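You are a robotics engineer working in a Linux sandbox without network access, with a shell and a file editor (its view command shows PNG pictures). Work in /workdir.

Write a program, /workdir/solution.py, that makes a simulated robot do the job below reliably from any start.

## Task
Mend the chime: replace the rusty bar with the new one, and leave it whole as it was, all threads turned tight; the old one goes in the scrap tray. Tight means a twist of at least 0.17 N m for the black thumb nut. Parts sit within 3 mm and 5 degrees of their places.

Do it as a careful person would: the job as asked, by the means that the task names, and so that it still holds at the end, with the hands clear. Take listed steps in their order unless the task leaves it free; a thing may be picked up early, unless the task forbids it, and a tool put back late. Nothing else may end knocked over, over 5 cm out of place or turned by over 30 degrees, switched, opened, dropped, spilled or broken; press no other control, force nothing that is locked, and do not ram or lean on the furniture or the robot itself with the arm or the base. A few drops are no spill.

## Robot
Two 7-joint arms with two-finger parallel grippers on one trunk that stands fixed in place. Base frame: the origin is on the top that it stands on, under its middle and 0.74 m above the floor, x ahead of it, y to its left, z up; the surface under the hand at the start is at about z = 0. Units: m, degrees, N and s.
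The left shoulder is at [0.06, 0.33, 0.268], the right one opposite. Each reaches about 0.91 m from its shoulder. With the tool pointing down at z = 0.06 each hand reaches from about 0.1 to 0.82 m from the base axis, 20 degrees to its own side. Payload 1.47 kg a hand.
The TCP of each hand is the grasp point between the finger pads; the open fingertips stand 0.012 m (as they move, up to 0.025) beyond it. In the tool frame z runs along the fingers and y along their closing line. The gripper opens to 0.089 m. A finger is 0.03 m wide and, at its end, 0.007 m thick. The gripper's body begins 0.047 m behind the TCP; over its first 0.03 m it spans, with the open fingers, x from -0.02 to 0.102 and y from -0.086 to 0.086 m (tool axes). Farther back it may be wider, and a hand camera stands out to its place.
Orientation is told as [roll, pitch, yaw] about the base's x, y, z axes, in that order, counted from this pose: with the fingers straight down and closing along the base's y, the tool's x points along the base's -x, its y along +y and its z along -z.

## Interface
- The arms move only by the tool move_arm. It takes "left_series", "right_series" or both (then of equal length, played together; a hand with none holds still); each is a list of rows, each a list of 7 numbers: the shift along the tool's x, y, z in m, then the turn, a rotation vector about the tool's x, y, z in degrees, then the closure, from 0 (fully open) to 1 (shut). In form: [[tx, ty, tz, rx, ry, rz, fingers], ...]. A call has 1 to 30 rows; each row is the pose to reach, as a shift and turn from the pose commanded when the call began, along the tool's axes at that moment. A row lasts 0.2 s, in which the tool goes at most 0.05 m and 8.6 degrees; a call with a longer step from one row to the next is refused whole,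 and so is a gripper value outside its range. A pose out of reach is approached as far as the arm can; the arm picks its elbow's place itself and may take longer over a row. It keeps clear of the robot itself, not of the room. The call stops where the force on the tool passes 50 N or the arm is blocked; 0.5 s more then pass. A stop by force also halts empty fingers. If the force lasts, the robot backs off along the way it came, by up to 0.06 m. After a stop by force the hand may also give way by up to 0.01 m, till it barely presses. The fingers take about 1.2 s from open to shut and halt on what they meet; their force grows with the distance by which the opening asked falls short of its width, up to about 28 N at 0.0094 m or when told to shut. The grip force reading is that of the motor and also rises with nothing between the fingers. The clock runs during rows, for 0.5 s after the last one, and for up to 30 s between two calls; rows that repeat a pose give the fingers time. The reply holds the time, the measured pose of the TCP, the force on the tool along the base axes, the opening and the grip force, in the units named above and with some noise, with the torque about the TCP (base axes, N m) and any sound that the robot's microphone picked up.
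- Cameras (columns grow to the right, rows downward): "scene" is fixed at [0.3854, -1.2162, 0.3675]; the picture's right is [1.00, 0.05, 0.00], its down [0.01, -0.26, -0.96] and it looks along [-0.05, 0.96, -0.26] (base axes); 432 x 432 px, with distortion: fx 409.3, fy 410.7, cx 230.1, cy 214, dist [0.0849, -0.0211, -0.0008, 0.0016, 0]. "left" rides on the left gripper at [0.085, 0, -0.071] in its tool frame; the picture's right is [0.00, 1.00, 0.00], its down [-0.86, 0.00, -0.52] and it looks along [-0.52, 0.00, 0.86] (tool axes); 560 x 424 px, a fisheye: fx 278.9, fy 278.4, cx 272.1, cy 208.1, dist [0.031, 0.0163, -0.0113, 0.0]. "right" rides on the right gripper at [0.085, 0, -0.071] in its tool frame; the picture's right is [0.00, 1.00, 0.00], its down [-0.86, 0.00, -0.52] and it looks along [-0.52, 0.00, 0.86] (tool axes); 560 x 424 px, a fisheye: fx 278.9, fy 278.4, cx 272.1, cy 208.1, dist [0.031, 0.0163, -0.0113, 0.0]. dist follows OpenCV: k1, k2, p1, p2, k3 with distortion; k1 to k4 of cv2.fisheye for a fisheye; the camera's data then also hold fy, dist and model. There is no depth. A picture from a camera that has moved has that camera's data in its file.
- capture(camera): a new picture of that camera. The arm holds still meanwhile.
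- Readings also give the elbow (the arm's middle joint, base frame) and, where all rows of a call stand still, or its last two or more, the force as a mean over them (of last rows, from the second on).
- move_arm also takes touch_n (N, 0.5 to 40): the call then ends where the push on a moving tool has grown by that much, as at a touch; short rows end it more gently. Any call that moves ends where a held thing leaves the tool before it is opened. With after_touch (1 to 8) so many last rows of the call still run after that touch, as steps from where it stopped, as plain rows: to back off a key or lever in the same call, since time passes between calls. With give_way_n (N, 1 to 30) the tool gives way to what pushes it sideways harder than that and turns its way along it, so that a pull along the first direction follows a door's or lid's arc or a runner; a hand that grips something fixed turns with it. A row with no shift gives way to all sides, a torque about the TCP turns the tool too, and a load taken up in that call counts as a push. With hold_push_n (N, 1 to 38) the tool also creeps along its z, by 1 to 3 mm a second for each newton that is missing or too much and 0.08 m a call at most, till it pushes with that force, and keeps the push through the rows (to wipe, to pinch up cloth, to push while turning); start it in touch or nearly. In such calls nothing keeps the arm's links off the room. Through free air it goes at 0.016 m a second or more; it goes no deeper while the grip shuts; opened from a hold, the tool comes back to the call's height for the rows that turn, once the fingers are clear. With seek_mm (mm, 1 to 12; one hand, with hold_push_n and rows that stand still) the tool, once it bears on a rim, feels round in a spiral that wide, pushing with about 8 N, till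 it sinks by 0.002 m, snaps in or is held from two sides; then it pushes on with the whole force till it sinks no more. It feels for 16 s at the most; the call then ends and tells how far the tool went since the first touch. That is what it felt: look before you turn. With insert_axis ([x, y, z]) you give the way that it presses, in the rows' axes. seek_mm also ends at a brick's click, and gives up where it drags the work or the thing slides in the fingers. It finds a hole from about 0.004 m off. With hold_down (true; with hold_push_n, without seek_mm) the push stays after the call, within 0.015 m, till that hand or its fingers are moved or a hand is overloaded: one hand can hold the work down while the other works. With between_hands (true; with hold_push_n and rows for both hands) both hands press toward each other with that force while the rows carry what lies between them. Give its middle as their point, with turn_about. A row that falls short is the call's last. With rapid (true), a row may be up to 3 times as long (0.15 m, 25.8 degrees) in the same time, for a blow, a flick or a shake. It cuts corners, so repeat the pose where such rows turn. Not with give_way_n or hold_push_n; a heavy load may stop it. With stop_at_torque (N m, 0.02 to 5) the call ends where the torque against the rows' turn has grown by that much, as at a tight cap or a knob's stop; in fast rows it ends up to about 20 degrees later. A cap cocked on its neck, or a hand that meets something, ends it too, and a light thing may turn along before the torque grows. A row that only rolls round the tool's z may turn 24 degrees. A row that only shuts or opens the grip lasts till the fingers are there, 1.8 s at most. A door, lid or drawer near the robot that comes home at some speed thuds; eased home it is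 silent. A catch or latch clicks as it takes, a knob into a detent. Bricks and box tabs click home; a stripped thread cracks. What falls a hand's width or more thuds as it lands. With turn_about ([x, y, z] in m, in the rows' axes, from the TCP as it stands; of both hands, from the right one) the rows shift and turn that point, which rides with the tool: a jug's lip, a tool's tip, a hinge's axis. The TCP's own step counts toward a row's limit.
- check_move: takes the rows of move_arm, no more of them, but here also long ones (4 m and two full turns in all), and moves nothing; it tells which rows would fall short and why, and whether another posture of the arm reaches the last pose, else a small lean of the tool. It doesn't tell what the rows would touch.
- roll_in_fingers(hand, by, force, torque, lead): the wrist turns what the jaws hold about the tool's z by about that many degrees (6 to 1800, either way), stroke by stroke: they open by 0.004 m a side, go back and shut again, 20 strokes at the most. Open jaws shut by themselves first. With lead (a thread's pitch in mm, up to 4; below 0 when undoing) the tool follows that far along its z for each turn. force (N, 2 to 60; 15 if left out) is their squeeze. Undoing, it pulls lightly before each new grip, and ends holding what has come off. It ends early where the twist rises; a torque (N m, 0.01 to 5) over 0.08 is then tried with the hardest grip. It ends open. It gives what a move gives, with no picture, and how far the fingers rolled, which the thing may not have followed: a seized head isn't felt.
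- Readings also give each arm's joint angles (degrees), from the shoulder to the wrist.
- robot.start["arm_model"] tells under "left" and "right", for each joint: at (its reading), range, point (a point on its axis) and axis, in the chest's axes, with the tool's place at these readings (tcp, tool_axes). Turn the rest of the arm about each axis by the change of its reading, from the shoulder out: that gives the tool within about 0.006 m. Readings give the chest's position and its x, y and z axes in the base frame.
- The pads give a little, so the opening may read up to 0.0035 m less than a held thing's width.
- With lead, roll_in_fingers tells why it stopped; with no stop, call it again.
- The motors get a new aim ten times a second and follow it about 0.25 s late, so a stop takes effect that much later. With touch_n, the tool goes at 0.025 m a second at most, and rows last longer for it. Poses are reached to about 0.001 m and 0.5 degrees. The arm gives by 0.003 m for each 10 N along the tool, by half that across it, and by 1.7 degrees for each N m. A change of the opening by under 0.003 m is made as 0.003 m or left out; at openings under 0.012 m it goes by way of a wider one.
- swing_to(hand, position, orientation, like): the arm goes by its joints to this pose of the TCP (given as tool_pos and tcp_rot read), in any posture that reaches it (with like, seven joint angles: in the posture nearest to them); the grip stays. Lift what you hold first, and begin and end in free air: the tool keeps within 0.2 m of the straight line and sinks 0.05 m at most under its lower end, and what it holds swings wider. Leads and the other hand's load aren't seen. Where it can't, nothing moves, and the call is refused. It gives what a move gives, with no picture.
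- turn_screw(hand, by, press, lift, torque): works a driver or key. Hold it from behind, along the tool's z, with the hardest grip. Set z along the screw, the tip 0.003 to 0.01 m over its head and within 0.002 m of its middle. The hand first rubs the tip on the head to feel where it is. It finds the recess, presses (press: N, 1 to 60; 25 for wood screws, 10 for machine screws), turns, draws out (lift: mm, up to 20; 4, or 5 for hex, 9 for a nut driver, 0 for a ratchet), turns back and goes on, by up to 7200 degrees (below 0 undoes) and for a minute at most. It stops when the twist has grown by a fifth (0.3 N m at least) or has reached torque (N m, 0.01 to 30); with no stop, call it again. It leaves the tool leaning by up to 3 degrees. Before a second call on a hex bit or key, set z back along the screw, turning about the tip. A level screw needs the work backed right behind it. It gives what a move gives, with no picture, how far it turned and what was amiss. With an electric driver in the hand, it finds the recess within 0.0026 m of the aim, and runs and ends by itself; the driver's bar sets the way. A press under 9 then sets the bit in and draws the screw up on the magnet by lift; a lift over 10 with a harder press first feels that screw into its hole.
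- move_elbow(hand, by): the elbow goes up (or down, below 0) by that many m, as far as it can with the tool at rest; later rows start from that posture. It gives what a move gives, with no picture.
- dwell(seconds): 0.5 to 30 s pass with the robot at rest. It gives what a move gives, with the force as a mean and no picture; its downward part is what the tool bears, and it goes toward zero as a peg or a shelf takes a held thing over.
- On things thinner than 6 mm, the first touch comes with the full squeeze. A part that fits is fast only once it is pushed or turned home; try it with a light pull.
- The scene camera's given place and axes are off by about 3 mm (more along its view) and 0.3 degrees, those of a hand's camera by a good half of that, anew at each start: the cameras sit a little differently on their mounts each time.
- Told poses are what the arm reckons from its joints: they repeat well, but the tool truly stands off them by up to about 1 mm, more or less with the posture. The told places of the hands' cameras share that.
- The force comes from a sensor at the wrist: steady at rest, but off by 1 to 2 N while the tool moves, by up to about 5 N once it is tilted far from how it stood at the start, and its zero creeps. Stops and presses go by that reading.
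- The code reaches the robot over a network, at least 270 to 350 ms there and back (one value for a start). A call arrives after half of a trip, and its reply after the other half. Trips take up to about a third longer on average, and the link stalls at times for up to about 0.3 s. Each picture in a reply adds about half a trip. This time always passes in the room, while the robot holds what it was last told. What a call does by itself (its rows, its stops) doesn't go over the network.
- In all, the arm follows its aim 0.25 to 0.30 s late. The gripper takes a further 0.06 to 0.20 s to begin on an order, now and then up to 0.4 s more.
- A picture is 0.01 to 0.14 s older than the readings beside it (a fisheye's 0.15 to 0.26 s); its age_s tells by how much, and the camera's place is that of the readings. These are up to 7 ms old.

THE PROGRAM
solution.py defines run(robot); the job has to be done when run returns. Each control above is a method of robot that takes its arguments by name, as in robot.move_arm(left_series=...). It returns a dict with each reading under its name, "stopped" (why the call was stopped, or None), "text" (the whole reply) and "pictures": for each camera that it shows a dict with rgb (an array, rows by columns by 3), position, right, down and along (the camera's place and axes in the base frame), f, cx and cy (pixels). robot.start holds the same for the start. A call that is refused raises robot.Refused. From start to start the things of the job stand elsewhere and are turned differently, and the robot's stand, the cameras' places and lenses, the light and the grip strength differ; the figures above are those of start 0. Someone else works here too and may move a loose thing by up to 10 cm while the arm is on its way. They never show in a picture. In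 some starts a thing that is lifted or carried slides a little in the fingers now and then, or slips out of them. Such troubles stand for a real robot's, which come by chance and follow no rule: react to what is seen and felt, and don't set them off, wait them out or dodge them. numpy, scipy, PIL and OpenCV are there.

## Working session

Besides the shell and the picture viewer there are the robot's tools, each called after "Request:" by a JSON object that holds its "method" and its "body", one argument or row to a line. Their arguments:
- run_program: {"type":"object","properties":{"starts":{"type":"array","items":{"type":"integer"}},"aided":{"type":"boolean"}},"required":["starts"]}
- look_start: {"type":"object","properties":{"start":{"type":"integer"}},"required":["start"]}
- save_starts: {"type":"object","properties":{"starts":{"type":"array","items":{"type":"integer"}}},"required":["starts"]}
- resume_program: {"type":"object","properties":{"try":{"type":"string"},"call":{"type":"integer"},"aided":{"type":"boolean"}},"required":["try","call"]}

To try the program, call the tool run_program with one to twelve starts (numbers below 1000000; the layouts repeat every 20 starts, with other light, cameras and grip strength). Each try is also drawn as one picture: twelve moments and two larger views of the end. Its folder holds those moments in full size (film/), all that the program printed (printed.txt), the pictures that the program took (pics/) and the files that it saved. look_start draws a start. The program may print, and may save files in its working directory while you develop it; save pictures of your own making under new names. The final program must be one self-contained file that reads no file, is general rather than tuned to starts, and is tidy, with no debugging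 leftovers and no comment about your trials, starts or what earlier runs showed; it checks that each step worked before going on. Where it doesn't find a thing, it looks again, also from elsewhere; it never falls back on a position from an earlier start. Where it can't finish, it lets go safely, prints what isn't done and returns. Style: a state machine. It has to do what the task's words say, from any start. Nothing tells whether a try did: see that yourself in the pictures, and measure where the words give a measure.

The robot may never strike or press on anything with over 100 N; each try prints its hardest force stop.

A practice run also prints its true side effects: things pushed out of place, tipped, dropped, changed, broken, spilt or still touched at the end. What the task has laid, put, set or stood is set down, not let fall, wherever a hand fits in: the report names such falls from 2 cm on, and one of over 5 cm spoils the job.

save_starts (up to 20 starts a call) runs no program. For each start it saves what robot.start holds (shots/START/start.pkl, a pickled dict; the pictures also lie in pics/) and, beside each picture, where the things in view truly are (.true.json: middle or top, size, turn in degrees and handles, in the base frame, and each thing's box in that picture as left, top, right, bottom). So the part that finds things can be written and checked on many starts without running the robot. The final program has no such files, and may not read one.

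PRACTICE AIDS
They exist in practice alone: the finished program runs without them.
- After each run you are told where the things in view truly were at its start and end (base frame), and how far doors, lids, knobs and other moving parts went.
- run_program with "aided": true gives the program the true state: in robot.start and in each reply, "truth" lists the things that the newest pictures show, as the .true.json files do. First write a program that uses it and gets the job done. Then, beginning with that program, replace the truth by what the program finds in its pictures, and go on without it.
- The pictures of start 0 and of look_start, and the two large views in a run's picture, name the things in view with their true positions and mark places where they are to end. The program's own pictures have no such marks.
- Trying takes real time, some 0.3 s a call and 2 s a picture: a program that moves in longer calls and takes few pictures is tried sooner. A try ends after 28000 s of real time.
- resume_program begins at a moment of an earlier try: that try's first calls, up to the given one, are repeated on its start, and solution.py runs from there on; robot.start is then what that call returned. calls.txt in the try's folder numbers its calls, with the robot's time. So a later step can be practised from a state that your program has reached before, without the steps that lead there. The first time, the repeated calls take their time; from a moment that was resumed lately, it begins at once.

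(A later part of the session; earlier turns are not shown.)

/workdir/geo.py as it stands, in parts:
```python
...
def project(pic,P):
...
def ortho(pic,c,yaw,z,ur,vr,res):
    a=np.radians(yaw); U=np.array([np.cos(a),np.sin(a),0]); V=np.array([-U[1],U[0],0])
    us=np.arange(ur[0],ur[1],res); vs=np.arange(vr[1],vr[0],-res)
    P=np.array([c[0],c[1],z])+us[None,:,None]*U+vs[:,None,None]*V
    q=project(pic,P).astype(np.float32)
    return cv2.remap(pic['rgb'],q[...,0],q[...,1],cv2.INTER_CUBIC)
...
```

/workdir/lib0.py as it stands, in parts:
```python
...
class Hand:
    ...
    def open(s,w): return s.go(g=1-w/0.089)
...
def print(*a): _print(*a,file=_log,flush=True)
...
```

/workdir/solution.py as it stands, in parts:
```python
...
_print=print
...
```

```bash
cd /workdir; d=$(ls -d runs/* | tail -1); cat $d/log.txt | cut -c1-330
```

```text
 540.0 [0.162, -0.1974, 0.0796] [0.0, -0.2, -149.9] F [-0.4, 0.1, -0.2] M [-0.02, -0.06, 0.01] w 0.0335 0.2 J7 113.6
 552.6 [0.162, -0.1973, 0.0796] [-0.1, -0.1, -166.1] F [-0.5, -0.3, -0.3] M [0.04, -0.07, 0.0] w 0.0371 0.1 J7 98.6 fingers rolled: 11.0 strokes: 2 stopped: the twist at the wrist rose to the torque asked for
e: 0.0
right_joint angles: [-91.0, 1.1, -39.1, 107.3, 0.6, 72.0, -0.5]
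right_elbow: [0.0261, -0.3763, 0.5601]
chest position: [0.0, 0.0, 0.268]
chest axes: [[1.0, 0.0, 0.0], [0.0, 1.0, 0.0], [0.0, 0.0, 1.0]]
fingers rolled: 11.0
strokes: 2
stopped: the twist at the wrist rose to the torque asked for
([0.162, -0.198, 0.062], -31.0, 0)
 565.4 [0.1621, -0.1973, 0.0796] [0.0, 0.0, -172.7] F [-0.7, 0.0, -0.1] M [0.0, -0.1, 0.01] w 0.036 0.0 J7 92.5 fingers rolled: 1.0 strokes: 2 stopped: the twist at the wrist rose to the torque asked for
ce: 0.1
right_joint angles: [-91.0, 1.1, -39.1, 107.3, 0.6, 72.0, -0.5]
right_elbow: [0.0261, -0.3763, 0.5601]
chest position: [0.0, 0.0, 0.268]
chest axes: [[1.0, 0.0, 0.0], [0.0, 1.0, 0.0], [0.0, 0.0, 1.0]]
fingers rolled: 1.0
strokes: 2
stopped: the twist at the wrist rose to the torque asked for
([0.162, -0.197, 0.062], -38.0, 0)
 570.0 [0.1922, 0.0502, 0.2504] [-0.1, -0.1, 180.0] F [-0.5, 0.1, 0.3] M [-0.02, -0.08, 0.0] w 0.0619 0.1 J7 61.0
[-35.1, -26.7, 20.1, 149.1, 18.1, 75.4, 18.8]
0 0 every row is in reach
0 10 every row is in reach
0 20 every row is in reach
0 30 every row is in reach
0 40 every row is in reach
0.02 0 every row is in reach
0.02 10 every row is in reach
0.02 20 every row is in reach
0.02 30 every row is in reach
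0.02 40 every row is in reach
0.04 0 every row is in reach
0.04 10 every row is in reach
0.04 20 every row is in reach
0.04 30 every row is in reach
0.04 40 every row is in reach
relay 0 every row is in reach
relay 10 every row is in reach
dict_keys(['stopped', 'text', 'every row is in reach', 'truth', 'pictures'])
```

```bash
cd /workdir
cat >> geo.py <<'EOF'
def load(f): return pickle.load(open(f,'rb'))
def gridded(pic,c,yaw,z,ur,vr,res,step=0.02):
    o=ortho(pic,c,yaw,z,ur,vr,res)[:,:,::-1].copy()
    o=(255*(o/255.)**0.7).astype(np.uint8)
    for g in np.arange(-0.3,0.31,step):
        x=int(round((g-ur[0])/res)); y=int(round((vr[1]-g)/res))
        cv2.line(o,(x,0),(x,8),(0,255,255)); cv2.putText(o,str(int(round(g*1000))),(x-10,20),0,0.35,(0,255,255))
        cv2.line(o,(0,y),(8,y),(0,255,255)); cv2.putText(o,str(int(round(g*1000))),(10,y+4),0,0.35,(0,255,255))
        for h in np.arange(-0.3,0.31,step): cv2.circle(o,(x,int(round((vr[1]-h)/res))),1,(255,255,0),-1)
    return o
EOF
python3 - <<'EOF'
from geo import *
c=(0.226,-0.1975)
a=load('runs/006_start0/i1.pkl')['pic']; b=load('runs/006_start0/i4.pkl')['pic']
ims=[gridded(p,c,-45,z,(-0.16,0.16),(-0.1,0.1),0.00035) for z in (0.030,0.052) for p in (a,b)]
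cv2.imwrite('tmp/a.png',np.vstack([np.hstack(ims[:2]),np.hstack(ims[2:])]))
EOF
```

```text
(no output)
```

View /workdir/tmp/a.png

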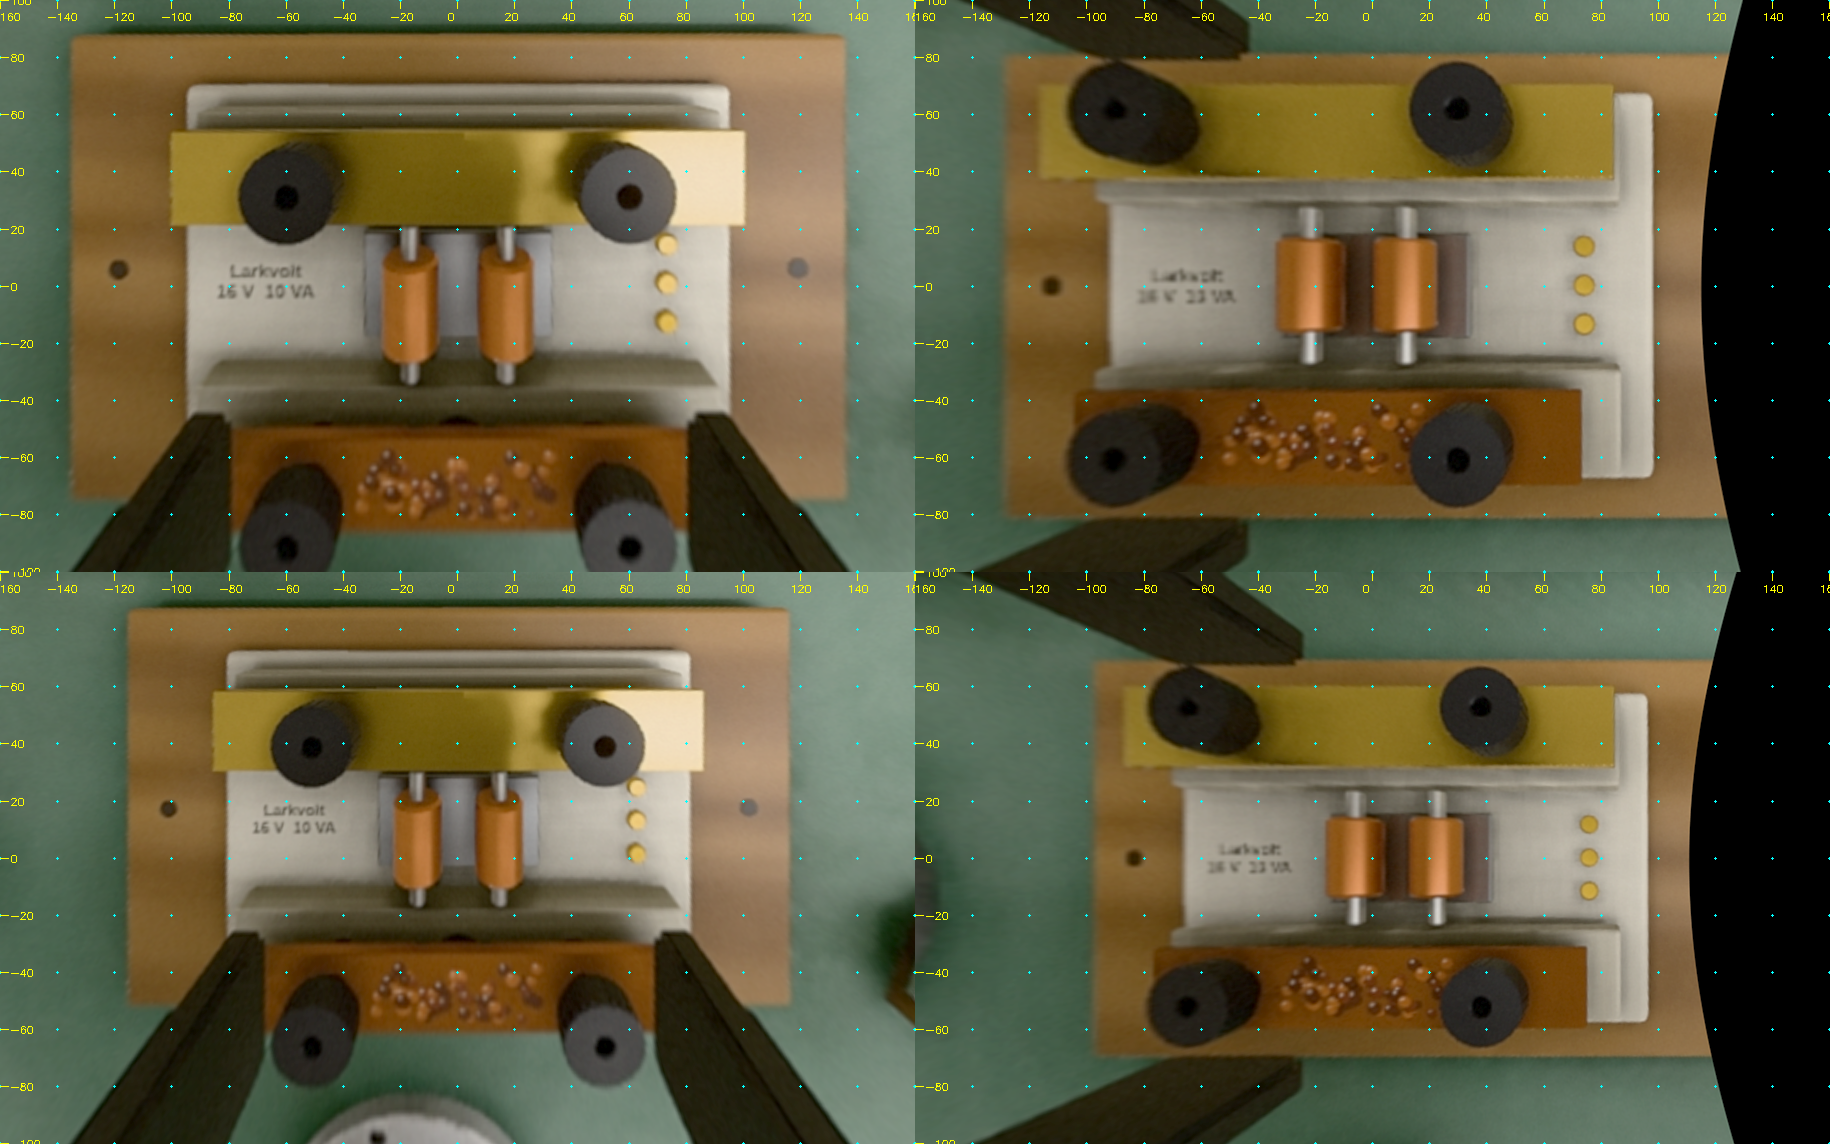

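```bash
cd /workdir
python3 - <<'EOF'
from geo import *
ims=[]
for f in ('004_start0/c0','004_start0/c1','006_start0/i3','006_start0/k0'):
    p=load(f'runs/{f}.pkl')['pic']; print(p['position'])
    ims.append(gridded(p,(0,0),0,0.085,(-0.2,0.2),(-0.2,0.2),0.001,0.05))
s=load('shots/2/start.pkl')['pictures']['scene']; s2=load('shots/16/start.pkl')['pictures']['scene']; s3=load('shots/10/start.pkl')['pictures']['scene'];s4=load('shots/13/start.pkl')['pictures']['scene']
for p in (s,s2,s3,s4):
    im=p['rgb'][:,:,::-1].copy(); im=cv2.resize(im,None,fx=3,fy=3,interpolation=cv2.INTER_CUBIC)
    for z in (0,0.05,0.1,0.15,0.2,0.3):
        q=project(p,np.array([[0,0,z],[0,0.1,z],[0,-0.1,z]]))*3+1
        for k,col in zip(q,((0,255,255),(0,255,0),(0,0,255))): cv2.circle(im,tuple(k.astype(int).tolist()),3,col,-1)
    q=(project(p,np.array([[0,0,0.12]]))[0]*3).astype(int)
    im=cv2.copyMakeBorder(im,400,400,400,400,0); ims.append(im[q[1]+200:q[1]+600,q[0]+200:q[0]+600])
cv2.imwrite('tmp/a.png',np.vstack([np.hstack(ims[:4]),np.hstack(ims[4:])]))
EOF
```

```text
[ 0.2118 -0.2818  0.2918]
[ 0.2863 -0.2576  0.2911]
[ 0.2994 -0.2423  0.2415]
[0.286  0.1735 0.2767]
```

View /workdir/tmp/a.png

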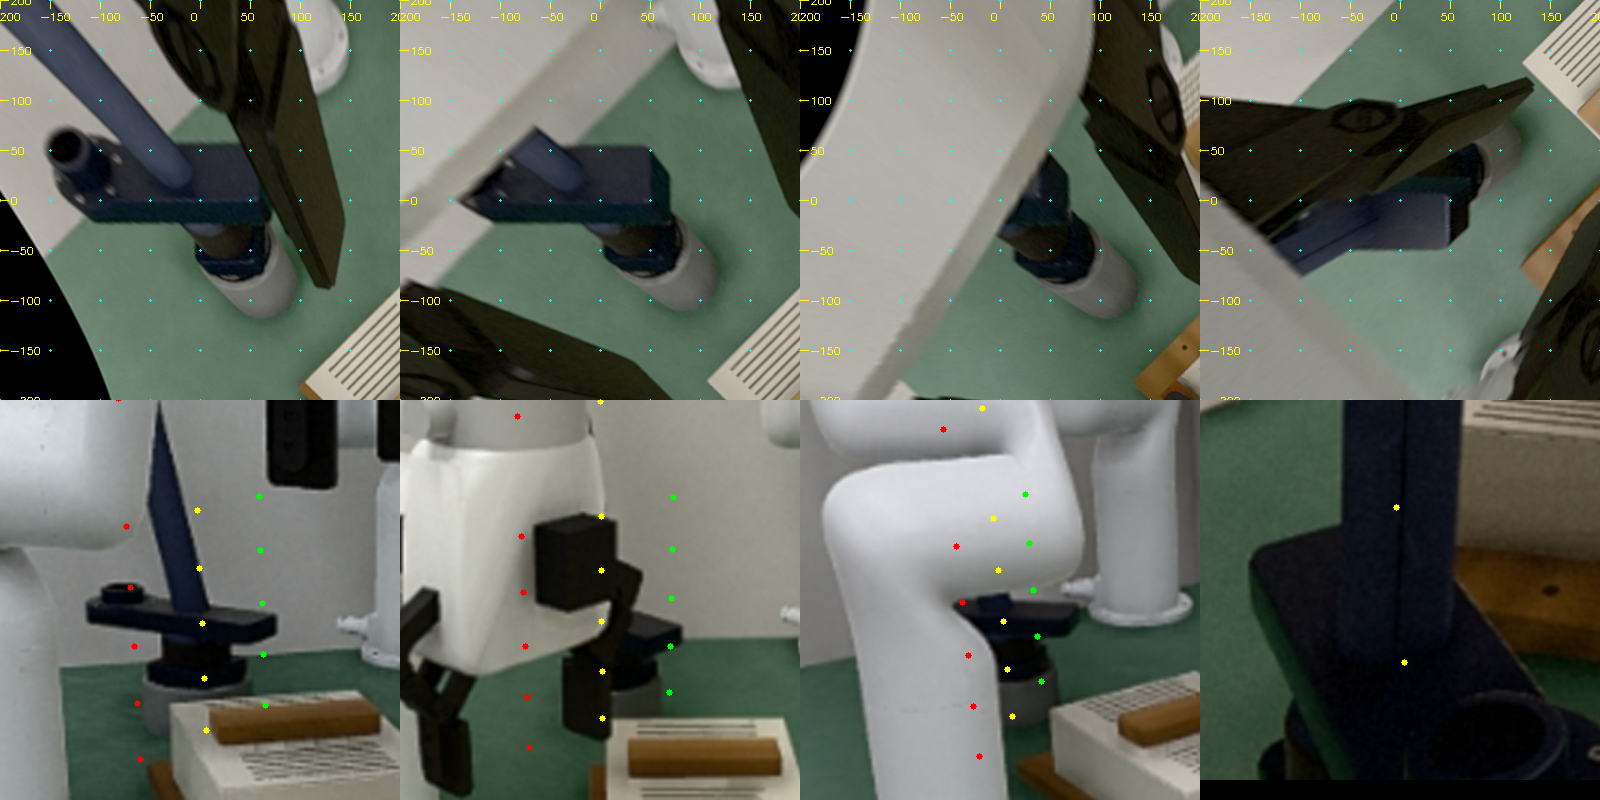

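```bash
cd /workdir
cat > aided1.py <<'EOF'
import math, pickle, traceback
import numpy as np
from scipy.spatial.transform import Rotation
_log=open('log.txt','w'); _print=print
def print(*a): _print(*a,file=_log,flush=True)
np.set_printoptions(precision=4,suppress=True)
UP = np.array([0.0, 0.0, 1.0])
def wrap(a): return (a + 180.0) % 360.0 - 180.0
def bearing(v): return math.degrees(math.atan2(v[1], v[0]))
def turn(deg): return Rotation.from_euler("z", deg, degrees=True).as_matrix()
DOWN = np.diag([1.0, -1.0, -1.0])
def attitude(heading, lean=0.0):
    return Rotation.from_euler("yz", [lean, heading], degrees=True).as_matrix() @ DOWN
SHOTS=[]
class Arm:
    def __init__(self, robot, name):
        self.robot, self.name = robot, name
        self.shoulder = np.array(robot.start["arm_model"][name]["point"][0])
        self.reply = robot.start; self.closure = 0.0
        self.resync()
    def read(self, key): return self.reply[f"{self.name}_{key}"]
    def measured(self):
        r = Rotation.from_euler("xyz", self.read("tcp_rot"), degrees=True).as_matrix()
        return np.array(self.read("tool_pos"), float), r @ np.diag([-1.0, 1.0, -1.0])
    def resync(self): self.p, self.R = self.measured()
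    @property
    def heading(self): return bearing(self.R[:, 0])
    @property
    def lean(self): return math.degrees(math.asin(-self.R[2, 0]))
    def show(s,tag=''):
        ex=[l[:120] for l in s.reply['text'].split('\n') if not l.startswith(('left_','right_','clock','chest')) and 'joints allow' not in l]
        print(tag,s.name[0],s.reply['clock'],s.read('tool_pos'),s.read('tcp_rot'),'F',s.read('ft_force'),'Mz',s.read('moment')[2],'w',s.read('grip_width'),s.read('grasp_force'),'J',[int(x) for x in s.read('joint angles')],*ex)
    def play(self, poses, **opt):
        while poses:
            rows = []
            for p, R, closure in poses[:30]:
                spin = Rotation.from_matrix(self.R.T @ R).as_rotvec(degrees=True)
                if np.linalg.norm(spin) > 160: break
                rows.append([float(x) for x in (*self.R.T @ (p - self.p), *spin, closure)])
            self.reply = self.robot.move_arm(**{f"{self.name}_series": rows}, **opt)
            self.closure = rows[-1][6]
            short = "out of reach" in self.reply["text"]
            if short or self.reply["stopped"]: self.show('   !')
            if short or self.reply["stopped"] or "hold_push_n" in opt:
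                self.resync(); return not (short or self.reply["stopped"])
            self.p, self.R = poses[len(rows) - 1][:2]
            poses = poses[len(rows):]
        return True
    def go(self, p=None, heading=None, lean=0.0, width=None, step=0.035, rest=0, **opt):
        p = self.p if p is None else np.asarray(p, float)
        heading = self.heading if heading is None else heading
        closure = self.closure if width is None else 1 - width / 0.089
        b0, b1 = bearing(self.p - self.shoulder), bearing(p - self.shoulder)
        spin = wrap(heading - b1) - wrap(self.heading - b0) + wrap(b1 - b0)
        h0, l0 = self.heading, self.lean
        n = max(1, math.ceil(max(np.linalg.norm(p - self.p) / step, math.hypot(spin, lean - l0) / 7.5)))
        poses = [(self.p + (p - self.p) * k, attitude(h0 + spin * k, l0 + (lean - l0) * k), closure) for k in np.arange(1, n + 1) / n]
        return self.play(poses + poses[-1:] * rest, **opt)
    def shift(self, d, **opt): return self.go(self.p + d, lean=self.lean, **opt)
    def fingers(self, width): return self.play([(self.p, self.R, 1 - width / 0.089)])
    def snap(self, tag, cam=None):
        r = self.robot.capture(camera=cam or self.name)
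        if not cam: self.reply = r
        pickle.dump(dict(pic=r['pictures'][cam or self.name], truth=r.get('truth'), arm=self.name, read={k:v for k,v in r.items() if k not in('pictures','truth')}), open(f'{len(SHOTS):02d}_{tag}.pkl','wb')); SHOTS.append(tag)
        return r
    def roll(self, **kw):
        self.reply = self.robot.roll_in_fingers(hand=self.name, **kw); self.resync()
        self.closure = 1.0 if self.read('grasp_force')>5 else 1 - self.read('grip_width') / 0.089
        self.show('roll'); return self.reply['stopped']
    def swing(self, p, heading, like):
        rot = Rotation.from_matrix(attitude(heading) @ np.diag([-1.0, 1.0, -1.0])).as_euler('xyz', degrees=True)
        self.reply = self.robot.swing_to(hand=self.name, position=[float(x) for x in p], orientation=[float(x) for x in rot], like=[float(x) for x in like]); self.resync(); self.show('swing')
LAST={}
def T(r,name,near=None):
    ts=[t for t in r['truth'] if t['name']==name and 'centre' in t]
    if near is not None and ts: return min(ts,key=lambda t:np.linalg.norm(np.array(t['centre'])-near))
    if ts: LAST[name]=ts[0]
    return LAST[name]
def run(robot):
    try: job(robot)
    except Exception: print(traceback.format_exc()); _print(traceback.format_exc()[-300:])
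def job(robot):
    arms=[Arm(robot,'left'),Arm(robot,'right')]
    for n in ('door chime base','new bar','scrap tray','chime cover'): T(robot.start,n)
    for a in arms:
        a.go([*a.p[:2],max(0.32,a.p[2])]); a.snap('surveyA')
    for a in arms:
        a.go(heading=bearing(a.p-a.shoulder)); a.snap('surveyB'); a.show()
    b=LAST['door chime base']; c=np.array([*b['centre'][:2],0.]); yaw=b['yaw']
    near,far=sorted(arms,key=lambda a:np.linalg.norm(a.shoulder-c))
    U=turn(yaw)[:,0]; V=turn(yaw)[:,1]; s=np.sign((far.shoulder-near.shoulder)@V); W=s*V
    def P(u,w,z): return c+U*u+W*w+UP*z
    def Hd(phi): return yaw+s*phi
    def upd(r):
        nonlocal c
        c=np.array([*T(r,'door chime base')['centre'][:2],0.])
    def held(a,tag,name):
        r=a.snap(tag); p,R=a.measured(); t=T(r,name,p); d=R.T@(np.array(t['centre'])-p)
        print('   held',tag,name,d,'yaw',round(wrap(t['yaw']-a.heading),1),'tilt',t['tilt'],'w',a.read('grip_width'),'Fz',a.read('ft_force')[2]); return t
    near.go(P(0.30,-0.06,0.32),Hd(0)); near.snap('nearA'); near.go(P(0.22,0,0.2),Hd(0),width=0); near.snap('nearB'); near.show()
    far.go(P(-0.13,0.17,0.32),Hd(0)); far.snap('spotA'); far.go(heading=Hd(90)); far.snap('spotB')
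    far.go(P(-0.02,0.02,0.32),Hd(90)); far.snap('cover0');far.show()
    far.go(P(0,0,0.19),Hd(40),rest=1); far.snap('cover1'); far.go(P(0,0,0.19),Hd(130),rest=1); far.snap('cover2'); far.go(P(0,0,0.17),Hd(90),width=0.065,rest=1); far.snap('cover3'); far.show()
    hold=P(0.139,0,0.047)
    near.go(hold+U*0.04+UP*0.06,Hd(0),25); near.go(hold+UP*0.008,lean=25); near.shift(-UP*0.016,step=0.002,touch_n=3); near.shift(-UP*0.003,rest=2); near.show('holding')
    far.go(P(0,0,0.1045),rest=1); far.fingers(0); far.show('gripped')
    for i in range(8):
        far.shift(UP*0.003,rest=2); far.show('pull'); print('      nearF',far.reply[near.name+'_ft_force'])
        if 'pop' in far.reply['text']: break
    far.shift(UP*0.02,step=0.01,rest=2); held(far,'coverheld','chime cover')
    far.go([*far.p[:2],0.21],step=0.02); held(far,'coverheld','chime cover')
    near.shift(UP*0.03+U*0.01); near.go(P(0.25,-0.03,0.2),Hd(0),width=0.089); near.go(P(0.33,-0.12,0.36))
    sy=np.sign(far.shoulder[1])
    if s>0: via=np.array([0.17,0.0,0.21]); spot=np.array([0.25,0.2,0.21]) ; hs=Hd(135) if c[0]<0.2 else Hd(90)
    else: via=P(-0.02,0.1,0.21); spot=P(-0.05,0.22,0.21); hs=Hd(90)
    if c[0]<0.2: spot=np.array([0.28,0.21,0.21])
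    far.go(via,hs,step=0.02); held(far,'coverheld','chime cover'); far.go(spot,Hd(90),step=0.02); held(far,'coverheld','chime cover')
    far.go([*spot[:2],0.097],step=0.02); held(far,'coverheld','chime cover'); far.shift(-UP*0.02,step=0.002,touch_n=3); far.fingers(0.065); far.shift(UP*0.11); far.snap('coverdown'); far.show()
    def park():
        d=P(0.445,-0.21,0)-near.shoulder; d/=np.linalg.norm(d); b=bearing(d); p=near.shoulder+d*0.475+UP*0.36
        near.go(p,b); j=b*np.sign(-near.shoulder[1]); near.show()
        near.swing(p,b,[-140,0,j+140,90,0,90,0]); return p,b,j
    pk=park()
    far.go(via,Hd(90),width=0.089); far.go(P(0,0,0.2))
    for phi in (130,75,20): far.go(P(0,0,0.17),Hd(phi),rest=1); r=far.snap('open')
    upd(r); rb=T(r,'rusty bar'); wr=np.sign((rb['centre']-c)@W)*0.046; print('rusty',rb)
    rests={1:(0.127,-0.01),-1:(0.127,0.05)}
    def strokes(n,sign,xy,**opt):
        h=Hd(72); op=1-0.034/0.089; p=np.array([*xy,0.0865])
        for i in range(n):
            a0=h+60*sign
            h0=far.heading; k=max(1,math.ceil(abs(wrap(a0-h0))/23.9))
            poses=[(far.p,far.R,op)]+[(far.p+(p-far.p)*j/k,attitude(h0+wrap(a0-h0)*j/k),op) for j in range(1,k+1)]
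            return_=far.play(poses+[(p,attitude(a0),op),(p,attitude(a0),1.0)]+[(p-UP*sign*0.00033*j/6,attitude(a0-sign*20*j),1.0) for j in range(1,7)],**opt)
            if i%4==0: far.show('stroke')
            if not return_: return False
        return True
    for k in (1,-1):
        far.go(P(k*0.0455,wr,0.125),Hd(72),width=0.04,rest=1); r=far.snap('overnut'); n=np.array(T(r,'black thumb nut',far.p)['centre']); far.show()
        far.go([*n[:2],0.083],rest=1); far.roll(by=-80,lead=-1.0)
        far.go([*n[:2],0.0865],width=0.034)
        strokes(15,-1,n[:2]); far.fingers(0.034); far.go(heading=Hd(72)); print(T(far.snap('unscrewing'),'black thumb nut',far.p))
        for i in range(4):
            st=far.roll(by=-900,lead=-1.0)
            if st and 'come off' in st: break
        held(far,'nutheld','black thumb nut')
        far.go([*far.p[:2],0.105],Hd(72),step=0.01); held(far,'nutheld','black thumb nut')
        far.go(P(0.127,wr,0.105),Hd(50),step=0.02); far.go(P(*rests[k],0.09),step=0.02); held(far,'nutheld','black thumb nut')
        far.go(P(*rests[k],0.053),step=0.02); far.shift(-UP*0.016,step=0.0015,touch_n=3); far.fingers(0.04); far.go(P(*rests[k],0.11)); far.snap('nutdown')
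    far.go(P(0,0,0.17),Hd(75),width=0.089); far.snap('nonuts'); far.go(via); far.go([*spot[:2],0.25]); far.show()
    near.swing(pk[0],pk[1],[pk[2],0,0,90,0,90,0])
    t=T(robot.start,'scrap tray'); tc=np.array([*t['centre'][:2],0]); near.go(tc+UP*0.3,Hd(0)); near.go(tc+UP*0.2); near.snap('tray')
    gate=P(0.18,-0.02,0.17)
    near.go(gate,Hd(0)); near.go(P(0.03,0,0.17),Hd(80),rest=1); near.snap('nopen'); near.go(P(0.03,0,0.17),Hd(40),rest=1); near.snap('nopen'); near.go(P(0.03,0,0.17),Hd(0),rest=1); near.snap('nopen')
    near.go(P(0.0,wr,0.125),Hd(0),width=0.04,rest=1); r=near.snap('overbar'); near.show(); rb=T(r,'rusty bar'); upd(r)
    near.go([*rb['centre'][:2],0.0725],rest=1); near.show(); near.fingers(0); near.show('bar')
    held(near,'oldheld','rusty bar'); near.shift(UP*0.015,step=0.003); near.show(); near.go([*near.p[:2],0.115],step=0.015); held(near,'oldheld','rusty bar')
    near.go(P(0.18,-0.03,0.115),step=0.02); held(near,'oldheld','rusty bar')
    near.go(tc+UP*0.1,step=0.02); r=near.snap('overtray'); t=T(r,'scrap tray'); tc=np.array([*t['centre'][:2],0]); near.go(tc+UP*0.1,t['yaw'],step=0.02); held(near,'oldheld','rusty bar')
    near.go(tc+UP*0.038,step=0.02); near.shift(-UP*0.015,step=0.0015,touch_n=3); near.fingers(0.045); near.go(tc+UP*0.17); r=near.snap('olddown')
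    t=T(r,'new bar')
    for z in (0.17,0.10):
        near.go([*t['centre'][:2],z],t['yaw'],width=0.05,rest=1); r=near.snap('newbar'); t=T(r,'new bar'); print(t)
    near.go([*t['centre'][:2],0.06],t['yaw'],width=0.042);near.go([*t['centre'][:2],0.0395],step=0.003,touch_n=3); near.show(); near.fingers(0); near.show('newbar')
    held(near,'newheld','new bar'); near.go([*near.p[:2],0.115],step=0.015); held(near,'newheld','new bar')
    near.go(P(0.18,-0.03,0.115),Hd(0),step=0.02); held(near,'newheld','new bar')
    near.go(P(0,wr,0.115),step=0.02,rest=1); t=held(near,'newheld','new bar')
    near.go(P(0,wr,0.092),step=0.01,rest=1); t=held(near,'newheld','new bar')
    near.go(near.measured()[0]+(P(0,wr,0)-t['centre'])*[1,1,0],rest=1); t=held(near,'newheld','new bar'); print(P(0,wr,0),t)
    near.go([*near.p[:2],0.067],step=0.0015,touch_n=3); t=held(near,'newheld','new bar'); print(t); near.fingers(0.04); near.go([*near.p[:2],0.125]); r=near.snap('newdown'); print(T(r,'new bar'))
    near.go(gate,width=0.089); near.go(P(0.33,-0.12,0.36)); park()
    far.go(via,Hd(75)); far.go(P(0,0,0.17),rest=1); r=far.snap('withnew'); upd(r)
    for k in (-1,1):
        far.go(P(*rests[k],0.11),Hd(50),width=0.04,rest=1); r=far.snap('loosenut'); n=np.array(T(r,'black thumb nut',P(*rests[k],0.026))['centre']); print(n)
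        far.go([*n[:2],n[2]+0.0195],rest=1); far.fingers(0); far.show('nut'); held(far,'nutheld','black thumb nut')
        far.go([*n[:2],0.105],step=0.015); held(far,'nutheld','black thumb nut')
        far.go(P(0.127,wr,0.105),step=0.02); far.go(P(k*0.0455,wr,0.105),Hd(72+60*s),step=0.02,rest=1); t=held(far,'nutheld','black thumb nut'); upd(far.reply)
        st=P(k*0.0455,wr,0)
        far.go(far.measured()[0]+(st-t['centre'])*[1,1,0]-UP*0.01,rest=1); held(far,'nutheld','black thumb nut')
        far.shift(-UP*0.015,step=0.001,touch_n=3); print(held(far,'nutheld','black thumb nut')); h=far.heading
        far.play([(far.p,attitude(h-12*i),1.0) for i in range(1,11)],hold_push_n=4); far.show('started')
        far.shift(UP*0.004,step=0.001,touch_n=5); far.show('tug'); far.fingers(0.034); far.go([*st[:2],0.0865])
        strokes(15,1,st[:2]); far.fingers(0.034); far.go([*st[:2],0.083],Hd(72))
        for i in range(4):
            if far.roll(by=900,lead=1.0,torque=0.25): break
        print(T(far.snap('tight'),'black thumb nut',far.p)); far.go([*st[:2],0.083],Hd(72)); far.roll(by=90,lead=1.0,torque=0.25); print(T(far.snap('tight'),'black thumb nut',far.p))
        far.go([*st[:2],0.12])
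    far.go(P(0,0,0.17),Hd(90),width=0.089,rest=1); r=far.snap('done'); upd(r)
    far.go(via); far.go(spot,Hd(90),width=0.065); r=far.snap('coveraside'); t=T(r,'chime cover'); print(t)
    far.go([*t['centre'][:2],0.16],t['yaw']+s*90); far.snap('coveraside'); far.go([*t['centre'][:2],0.0865],rest=1); far.fingers(0); far.go([*t['centre'][:2],0.21],step=0.02); held(far,'coverheld','chime cover')
    far.go(via,hs,step=0.02); held(far,'coverheld','chime cover'); far.go(P(0,0,0.21),Hd(90),step=0.02,rest=1); held(far,'coverheld','chime cover')
    far.go(P(0,0,0.165),step=0.02,rest=1); t=held(far,'coverheld','chime cover')
    far.go(far.measured()[0]+(c-t['centre'])*[1,1,0]-UP*0.035,step=0.01,rest=1,touch_n=4); held(far,'coverheld','chime cover')
    far.shift(-UP*0.04,step=0.002,touch_n=4); print(held(far,'coverheld','chime cover'))
    for f in (8,14,20,26,32):
        far.play([(far.p,far.R,1.0)]*8,hold_push_n=f); far.show(f'press{f}')
        if 'click' in far.reply['text']: break
    print(held(far,'coverheld','chime cover'))
    far.shift(UP*0.008,step=0.001,touch_n=10); far.show('tug'); far.fingers(0.065); far.go(P(0,0,0.2),width=0.089); r=far.snap('end'); print(T(r,'chime cover'))
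EOF
cp aided1.py solution.py
```

```text
(no output)
```

Request:
{"method": "run_program", "body": {
  "starts": [0,14,19,16,9,5],
  "aided": true
}}

```text
start 0: the program ran to its end; ended at 9 s after 6 calls; force stops 0; side effects: none; picture: runs/013_start0/film.png
truly, at the start (base frame, m): new bar middle [0.353, -0.463, 0.019], turned -66.0 degrees; chime cover middle [0.226, -0.198, 0.057], turned -45.0 degrees; scrap tray top [0.544, -0.552, 0.004], turned -45.0 degrees; leaflet middle [0.509, -0.138, 0.133], turned -46.0 degrees; card rest middle [0.353, -0.463, 0.009], turned -66.0 degrees; scrap tray middle [0.544, -0.552, 0.013], turned -45.0 degrees; door chime base middle [0.226, -0.198, 0.03], turned -45.0 degrees
truly, at the end (base frame, m): new bar middle [0.353, -0.463, 0.019], turned -66.0 degrees; chime cover middle [0.226, -0.198, 0.057], turned -45.0 degrees; scrap tray top [0.544, -0.552, 0.004], turned -45.0 degrees; leaflet middle [0.509, -0.138, 0.133], turned -46.0 degrees; card rest middle [0.353, -0.463, 0.009], turned -66.0 degrees; scrap tray middle [0.544, -0.552, 0.013], turned -45.0 degrees; door chime base middle [0.226, -0.198, 0.03], turned -45.0 degrees
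 line 32, in show
    print(tag,s.name[0],s.reply['clock'],s.read('tool_pos'),s.read('tcp_rot'),'F',s.read('ft_force'),'Mz',s.read('moment')[2],'w',s.read('grip_width'),s.read('grasp_force'),'J',[int(x) for x in s.read('joint angles')],*ex)
                        ~~~~~~~^^^^^^^^^
KeyError: 'clock'

start 14: the program ran to its end; ended at 9 s after 6 calls; force stops 0; side effects: none; picture: runs/013_start14/film.png
truly, at the start (base frame, m): new bar middle [0.421, -0.334, 0.019], turned -26.0 degrees; chime cover middle [0.191, -0.163, 0.057], turned -45.0 degrees; scrap tray top [0.509, -0.516, 0.004], turned -45.0 degrees; leaflet middle [0.472, -0.076, 0.133], turned -37.0 degrees; scrap tray middle [0.509, -0.516, 0.013], turned -45.0 degrees; card rest middle [0.421, -0.334, 0.009], turned -26.0 degrees; door chime base middle [0.191, -0.163, 0.03], turned -45.0 degrees
truly, at the end (base frame, m): new bar middle [0.421, -0.334, 0.019], turned -26.0 degrees; chime cover middle [0.191, -0.163, 0.057], turned -45.0 degrees; scrap tray top [0.509, -0.516, 0.004], turned -45.0 degrees; leaflet middle [0.472, -0.076, 0.133], turned -37.0 degrees; scrap tray middle [0.509, -0.516, 0.013], turned -45.0 degrees; card rest middle [0.421, -0.334, 0.009], turned -26.0 degrees; door chime base middle [0.191, -0.163, 0.03], turned -45.0 degrees
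 line 32, in show
    print(tag,s.name[0],s.reply['clock'],s.read('tool_pos'),s.read('tcp_rot'),'F',s.read('ft_force'),'Mz',s.read('moment')[2],'w',s.read('grip_width'),s.read('grasp_force'),'J',[int(x) for x in s.read('joint angles')],*ex)
                        ~~~~~~~^^^^^^^^^
KeyError: 'clock'

start 19: the program ran to its end; ended at 9 s after 6 calls; force stops 0; side effects: none; picture: runs/013_start19/film.png
truly, at the start (base frame, m): new bar middle [0.478, 0.315, 0.019], turned 33.0 degrees; chime cover middle [0.233, 0.191, 0.057], turned 45.0 degrees; scrap tray top [0.587, 0.509, 0.004], turned 45.0 degrees; leaflet middle [0.285, 0.604, 0.133], turned 36.0 degrees; door chime base middle [0.233, 0.191, 0.03], turned 45.0 degrees; card rest middle [0.478, 0.315, 0.009], turned 33.0 degrees; scrap tray middle [0.587, 0.509, 0.013], turned 45.0 degrees
truly, at the end (base frame, m): new bar middle [0.478, 0.315, 0.019], turned 33.0 degrees; chime cover middle [0.233, 0.191, 0.057], turned 45.0 degrees; scrap tray top [0.587, 0.509, 0.004], turned 45.0 degrees; leaflet middle [0.285, 0.604, 0.133], turned 36.0 degrees; scrap tray middle [0.587, 0.509, 0.013], turned 45.0 degrees; door chime base middle [0.233, 0.191, 0.03], turned 45.0 degrees; card rest middle [0.478, 0.315, 0.009], turned 33.0 degrees
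 line 32, in show
    print(tag,s.name[0],s.reply['clock'],s.read('tool_pos'),s.read('tcp_rot'),'F',s.read('ft_force'),'Mz',s.read('moment')[2],'w',s.read('grip_width'),s.read('grasp_force'),'J',[int(x) for x in s.read('joint angles')],*ex)
                        ~~~~~~~^^^^^^^^^
KeyError: 'clock'

start 16: the program ran to its end; ended at 9 s after 6 calls; force stops 0; side effects: none; picture: runs/013_start16/film.png
truly, at the start (base frame, m): new bar middle [0.428, -0.346, 0.019], turned -38.0 degrees; chime cover middle [0.262, -0.163, 0.057], turned -45.0 degrees; scrap tray top [0.58, -0.516, 0.004], turned -45.0 degrees; card rest middle [0.428, -0.346, 0.009], turned -38.0 degrees; scrap tray middle [0.58, -0.516, 0.013], turned -45.0 degrees; leaflet middle [0.573, -0.095, 0.133], turned -28.0 degrees; door chime base middle [0.262, -0.163, 0.03], turned -45.0 degrees
truly, at the end (base frame, m): new bar middle [0.428, -0.346, 0.019], turned -38.0 degrees; chime cover middle [0.262, -0.163, 0.057], turned -45.0 degrees; scrap tray top [0.58, -0.516, 0.004], turned -45.0 degrees; leaflet middle [0.573, -0.095, 0.133], turned -28.0 degrees; card rest middle [0.428, -0.346, 0.009], turned -38.0 degrees; door chime base middle [0.262, -0.163, 0.03], turned -45.0 degrees; scrap tray middle [0.58, -0.516, 0.013], turned -45.0 degrees
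 line 32, in show
    print(tag,s.name[0],s.reply['clock'],s.read('tool_pos'),s.read('tcp_rot'),'F',s.read('ft_force'),'Mz',s.read('moment')[2],'w',s.read('grip_width'),s.read('grasp_force'),'J',[int(x) for x in s.read('joint angles')],*ex)
                        ~~~~~~~^^^^^^^^^
KeyError: 'clock'

start 9: the program ran to its end; ended at 9 s after 6 calls; force stops 0; side effects: none; picture: runs/013_start9/film.png
truly, at the start (base frame, m): new bar middle [0.216, -0.437, 0.019], turned -78.0 degrees; chime cover middle [0.226, -0.198, 0.057], turned -45.0 degrees; scrap tray top [0.544, -0.552, 0.004], turned -45.0 degrees; leaflet middle [0.631, -0.172, 0.133], turned -42.0 degrees; scrap tray middle [0.544, -0.552, 0.013], turned -45.0 degrees; card rest middle [0.216, -0.437, 0.009], turned -78.0 degrees; door chime base middle [0.226, -0.198, 0.03], turned -45.0 degrees
truly, at the end (base frame, m): new bar middle [0.216, -0.437, 0.019], turned -78.0 degrees; chime cover middle [0.226, -0.198, 0.057], turned -45.0 degrees; scrap tray top [0.544, -0.552, 0.004], turned -45.0 degrees; leaflet middle [0.631, -0.172, 0.133], turned -42.0 degrees; scrap tray middle [0.544, -0.552, 0.013], turned -45.0 degrees; card rest middle [0.216, -0.437, 0.009], turned -78.0 degrees; door chime base middle [0.226, -0.198, 0.03], turned -45.0 degrees
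 line 32, in show
    print(tag,s.name[0],s.reply['clock'],s.read('tool_pos'),s.read('tcp_rot'),'F',s.read('ft_force'),'Mz',s.read('moment')[2],'w',s.read('grip_width'),s.read('grasp_force'),'J',[int(x) for x in s.read('joint angles')],*ex)
                        ~~~~~~~^^^^^^^^^
KeyError: 'clock'

start 5: the program ran to its end; ended at 9 s after 6 calls; force stops 0; side effects: none; picture: runs/013_start5/film.png
truly, at the start (base frame, m): new bar middle [0.467, -0.325, 0.019], turned -84.0 degrees; chime cover middle [0.226, -0.198, 0.057], turned -45.0 degrees; scrap tray top [0.544, -0.552, 0.004], turned -45.0 degrees; leaflet middle [0.611, -0.051, 0.133], turned -50.0 degrees; scrap tray middle [0.544, -0.552, 0.013], turned -45.0 degrees; card rest middle [0.467, -0.325, 0.009], turned -84.0 degrees; door chime base middle [0.226, -0.198, 0.03], turned -45.0 degrees
truly, at the end (base frame, m): new bar middle [0.467, -0.325, 0.019], turned -84.0 degrees; chime cover middle [0.226, -0.198, 0.057], turned -45.0 degrees; scrap tray top [0.544, -0.552, 0.004], turned -45.0 degrees; leaflet middle [0.611, -0.051, 0.133], turned -50.0 degrees; scrap tray middle [0.544, -0.552, 0.013], turned -45.0 degrees; card rest middle [0.467, -0.325, 0.009], turned -84.0 degrees; door chime base middle [0.226, -0.198, 0.03], turned -45.0 degrees
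 line 32, in show
    print(tag,s.name[0],s.reply['clock'],s.read('tool_pos'),s.read('tcp_rot'),'F',s.read('ft_force'),'Mz',s.read('moment')[2],'w',s.read('grip_width'),s.read('grasp_force'),'J',[int(x) for x in s.read('joint angles')],*ex)
                        ~~~~~~~^^^^^^^^^
KeyError: 'clock'
```

```bash
cd /workdir; ls; wc -l aided1.py lib0.py geo.py kin.py
```

```text
aided1.py
geo.py
kin.py
lib0.py
mk.sh
mont.py
p1.py
p10.py
p2.py
p3.py
p4.py
p5.py
p6.py
p7.py
p8.py
p9.py
pics
runs
shots
solution.py
start0
tmp
  199 aided1.py
   63 lib0.py
   35 geo.py
   26 kin.py
  323 total
```

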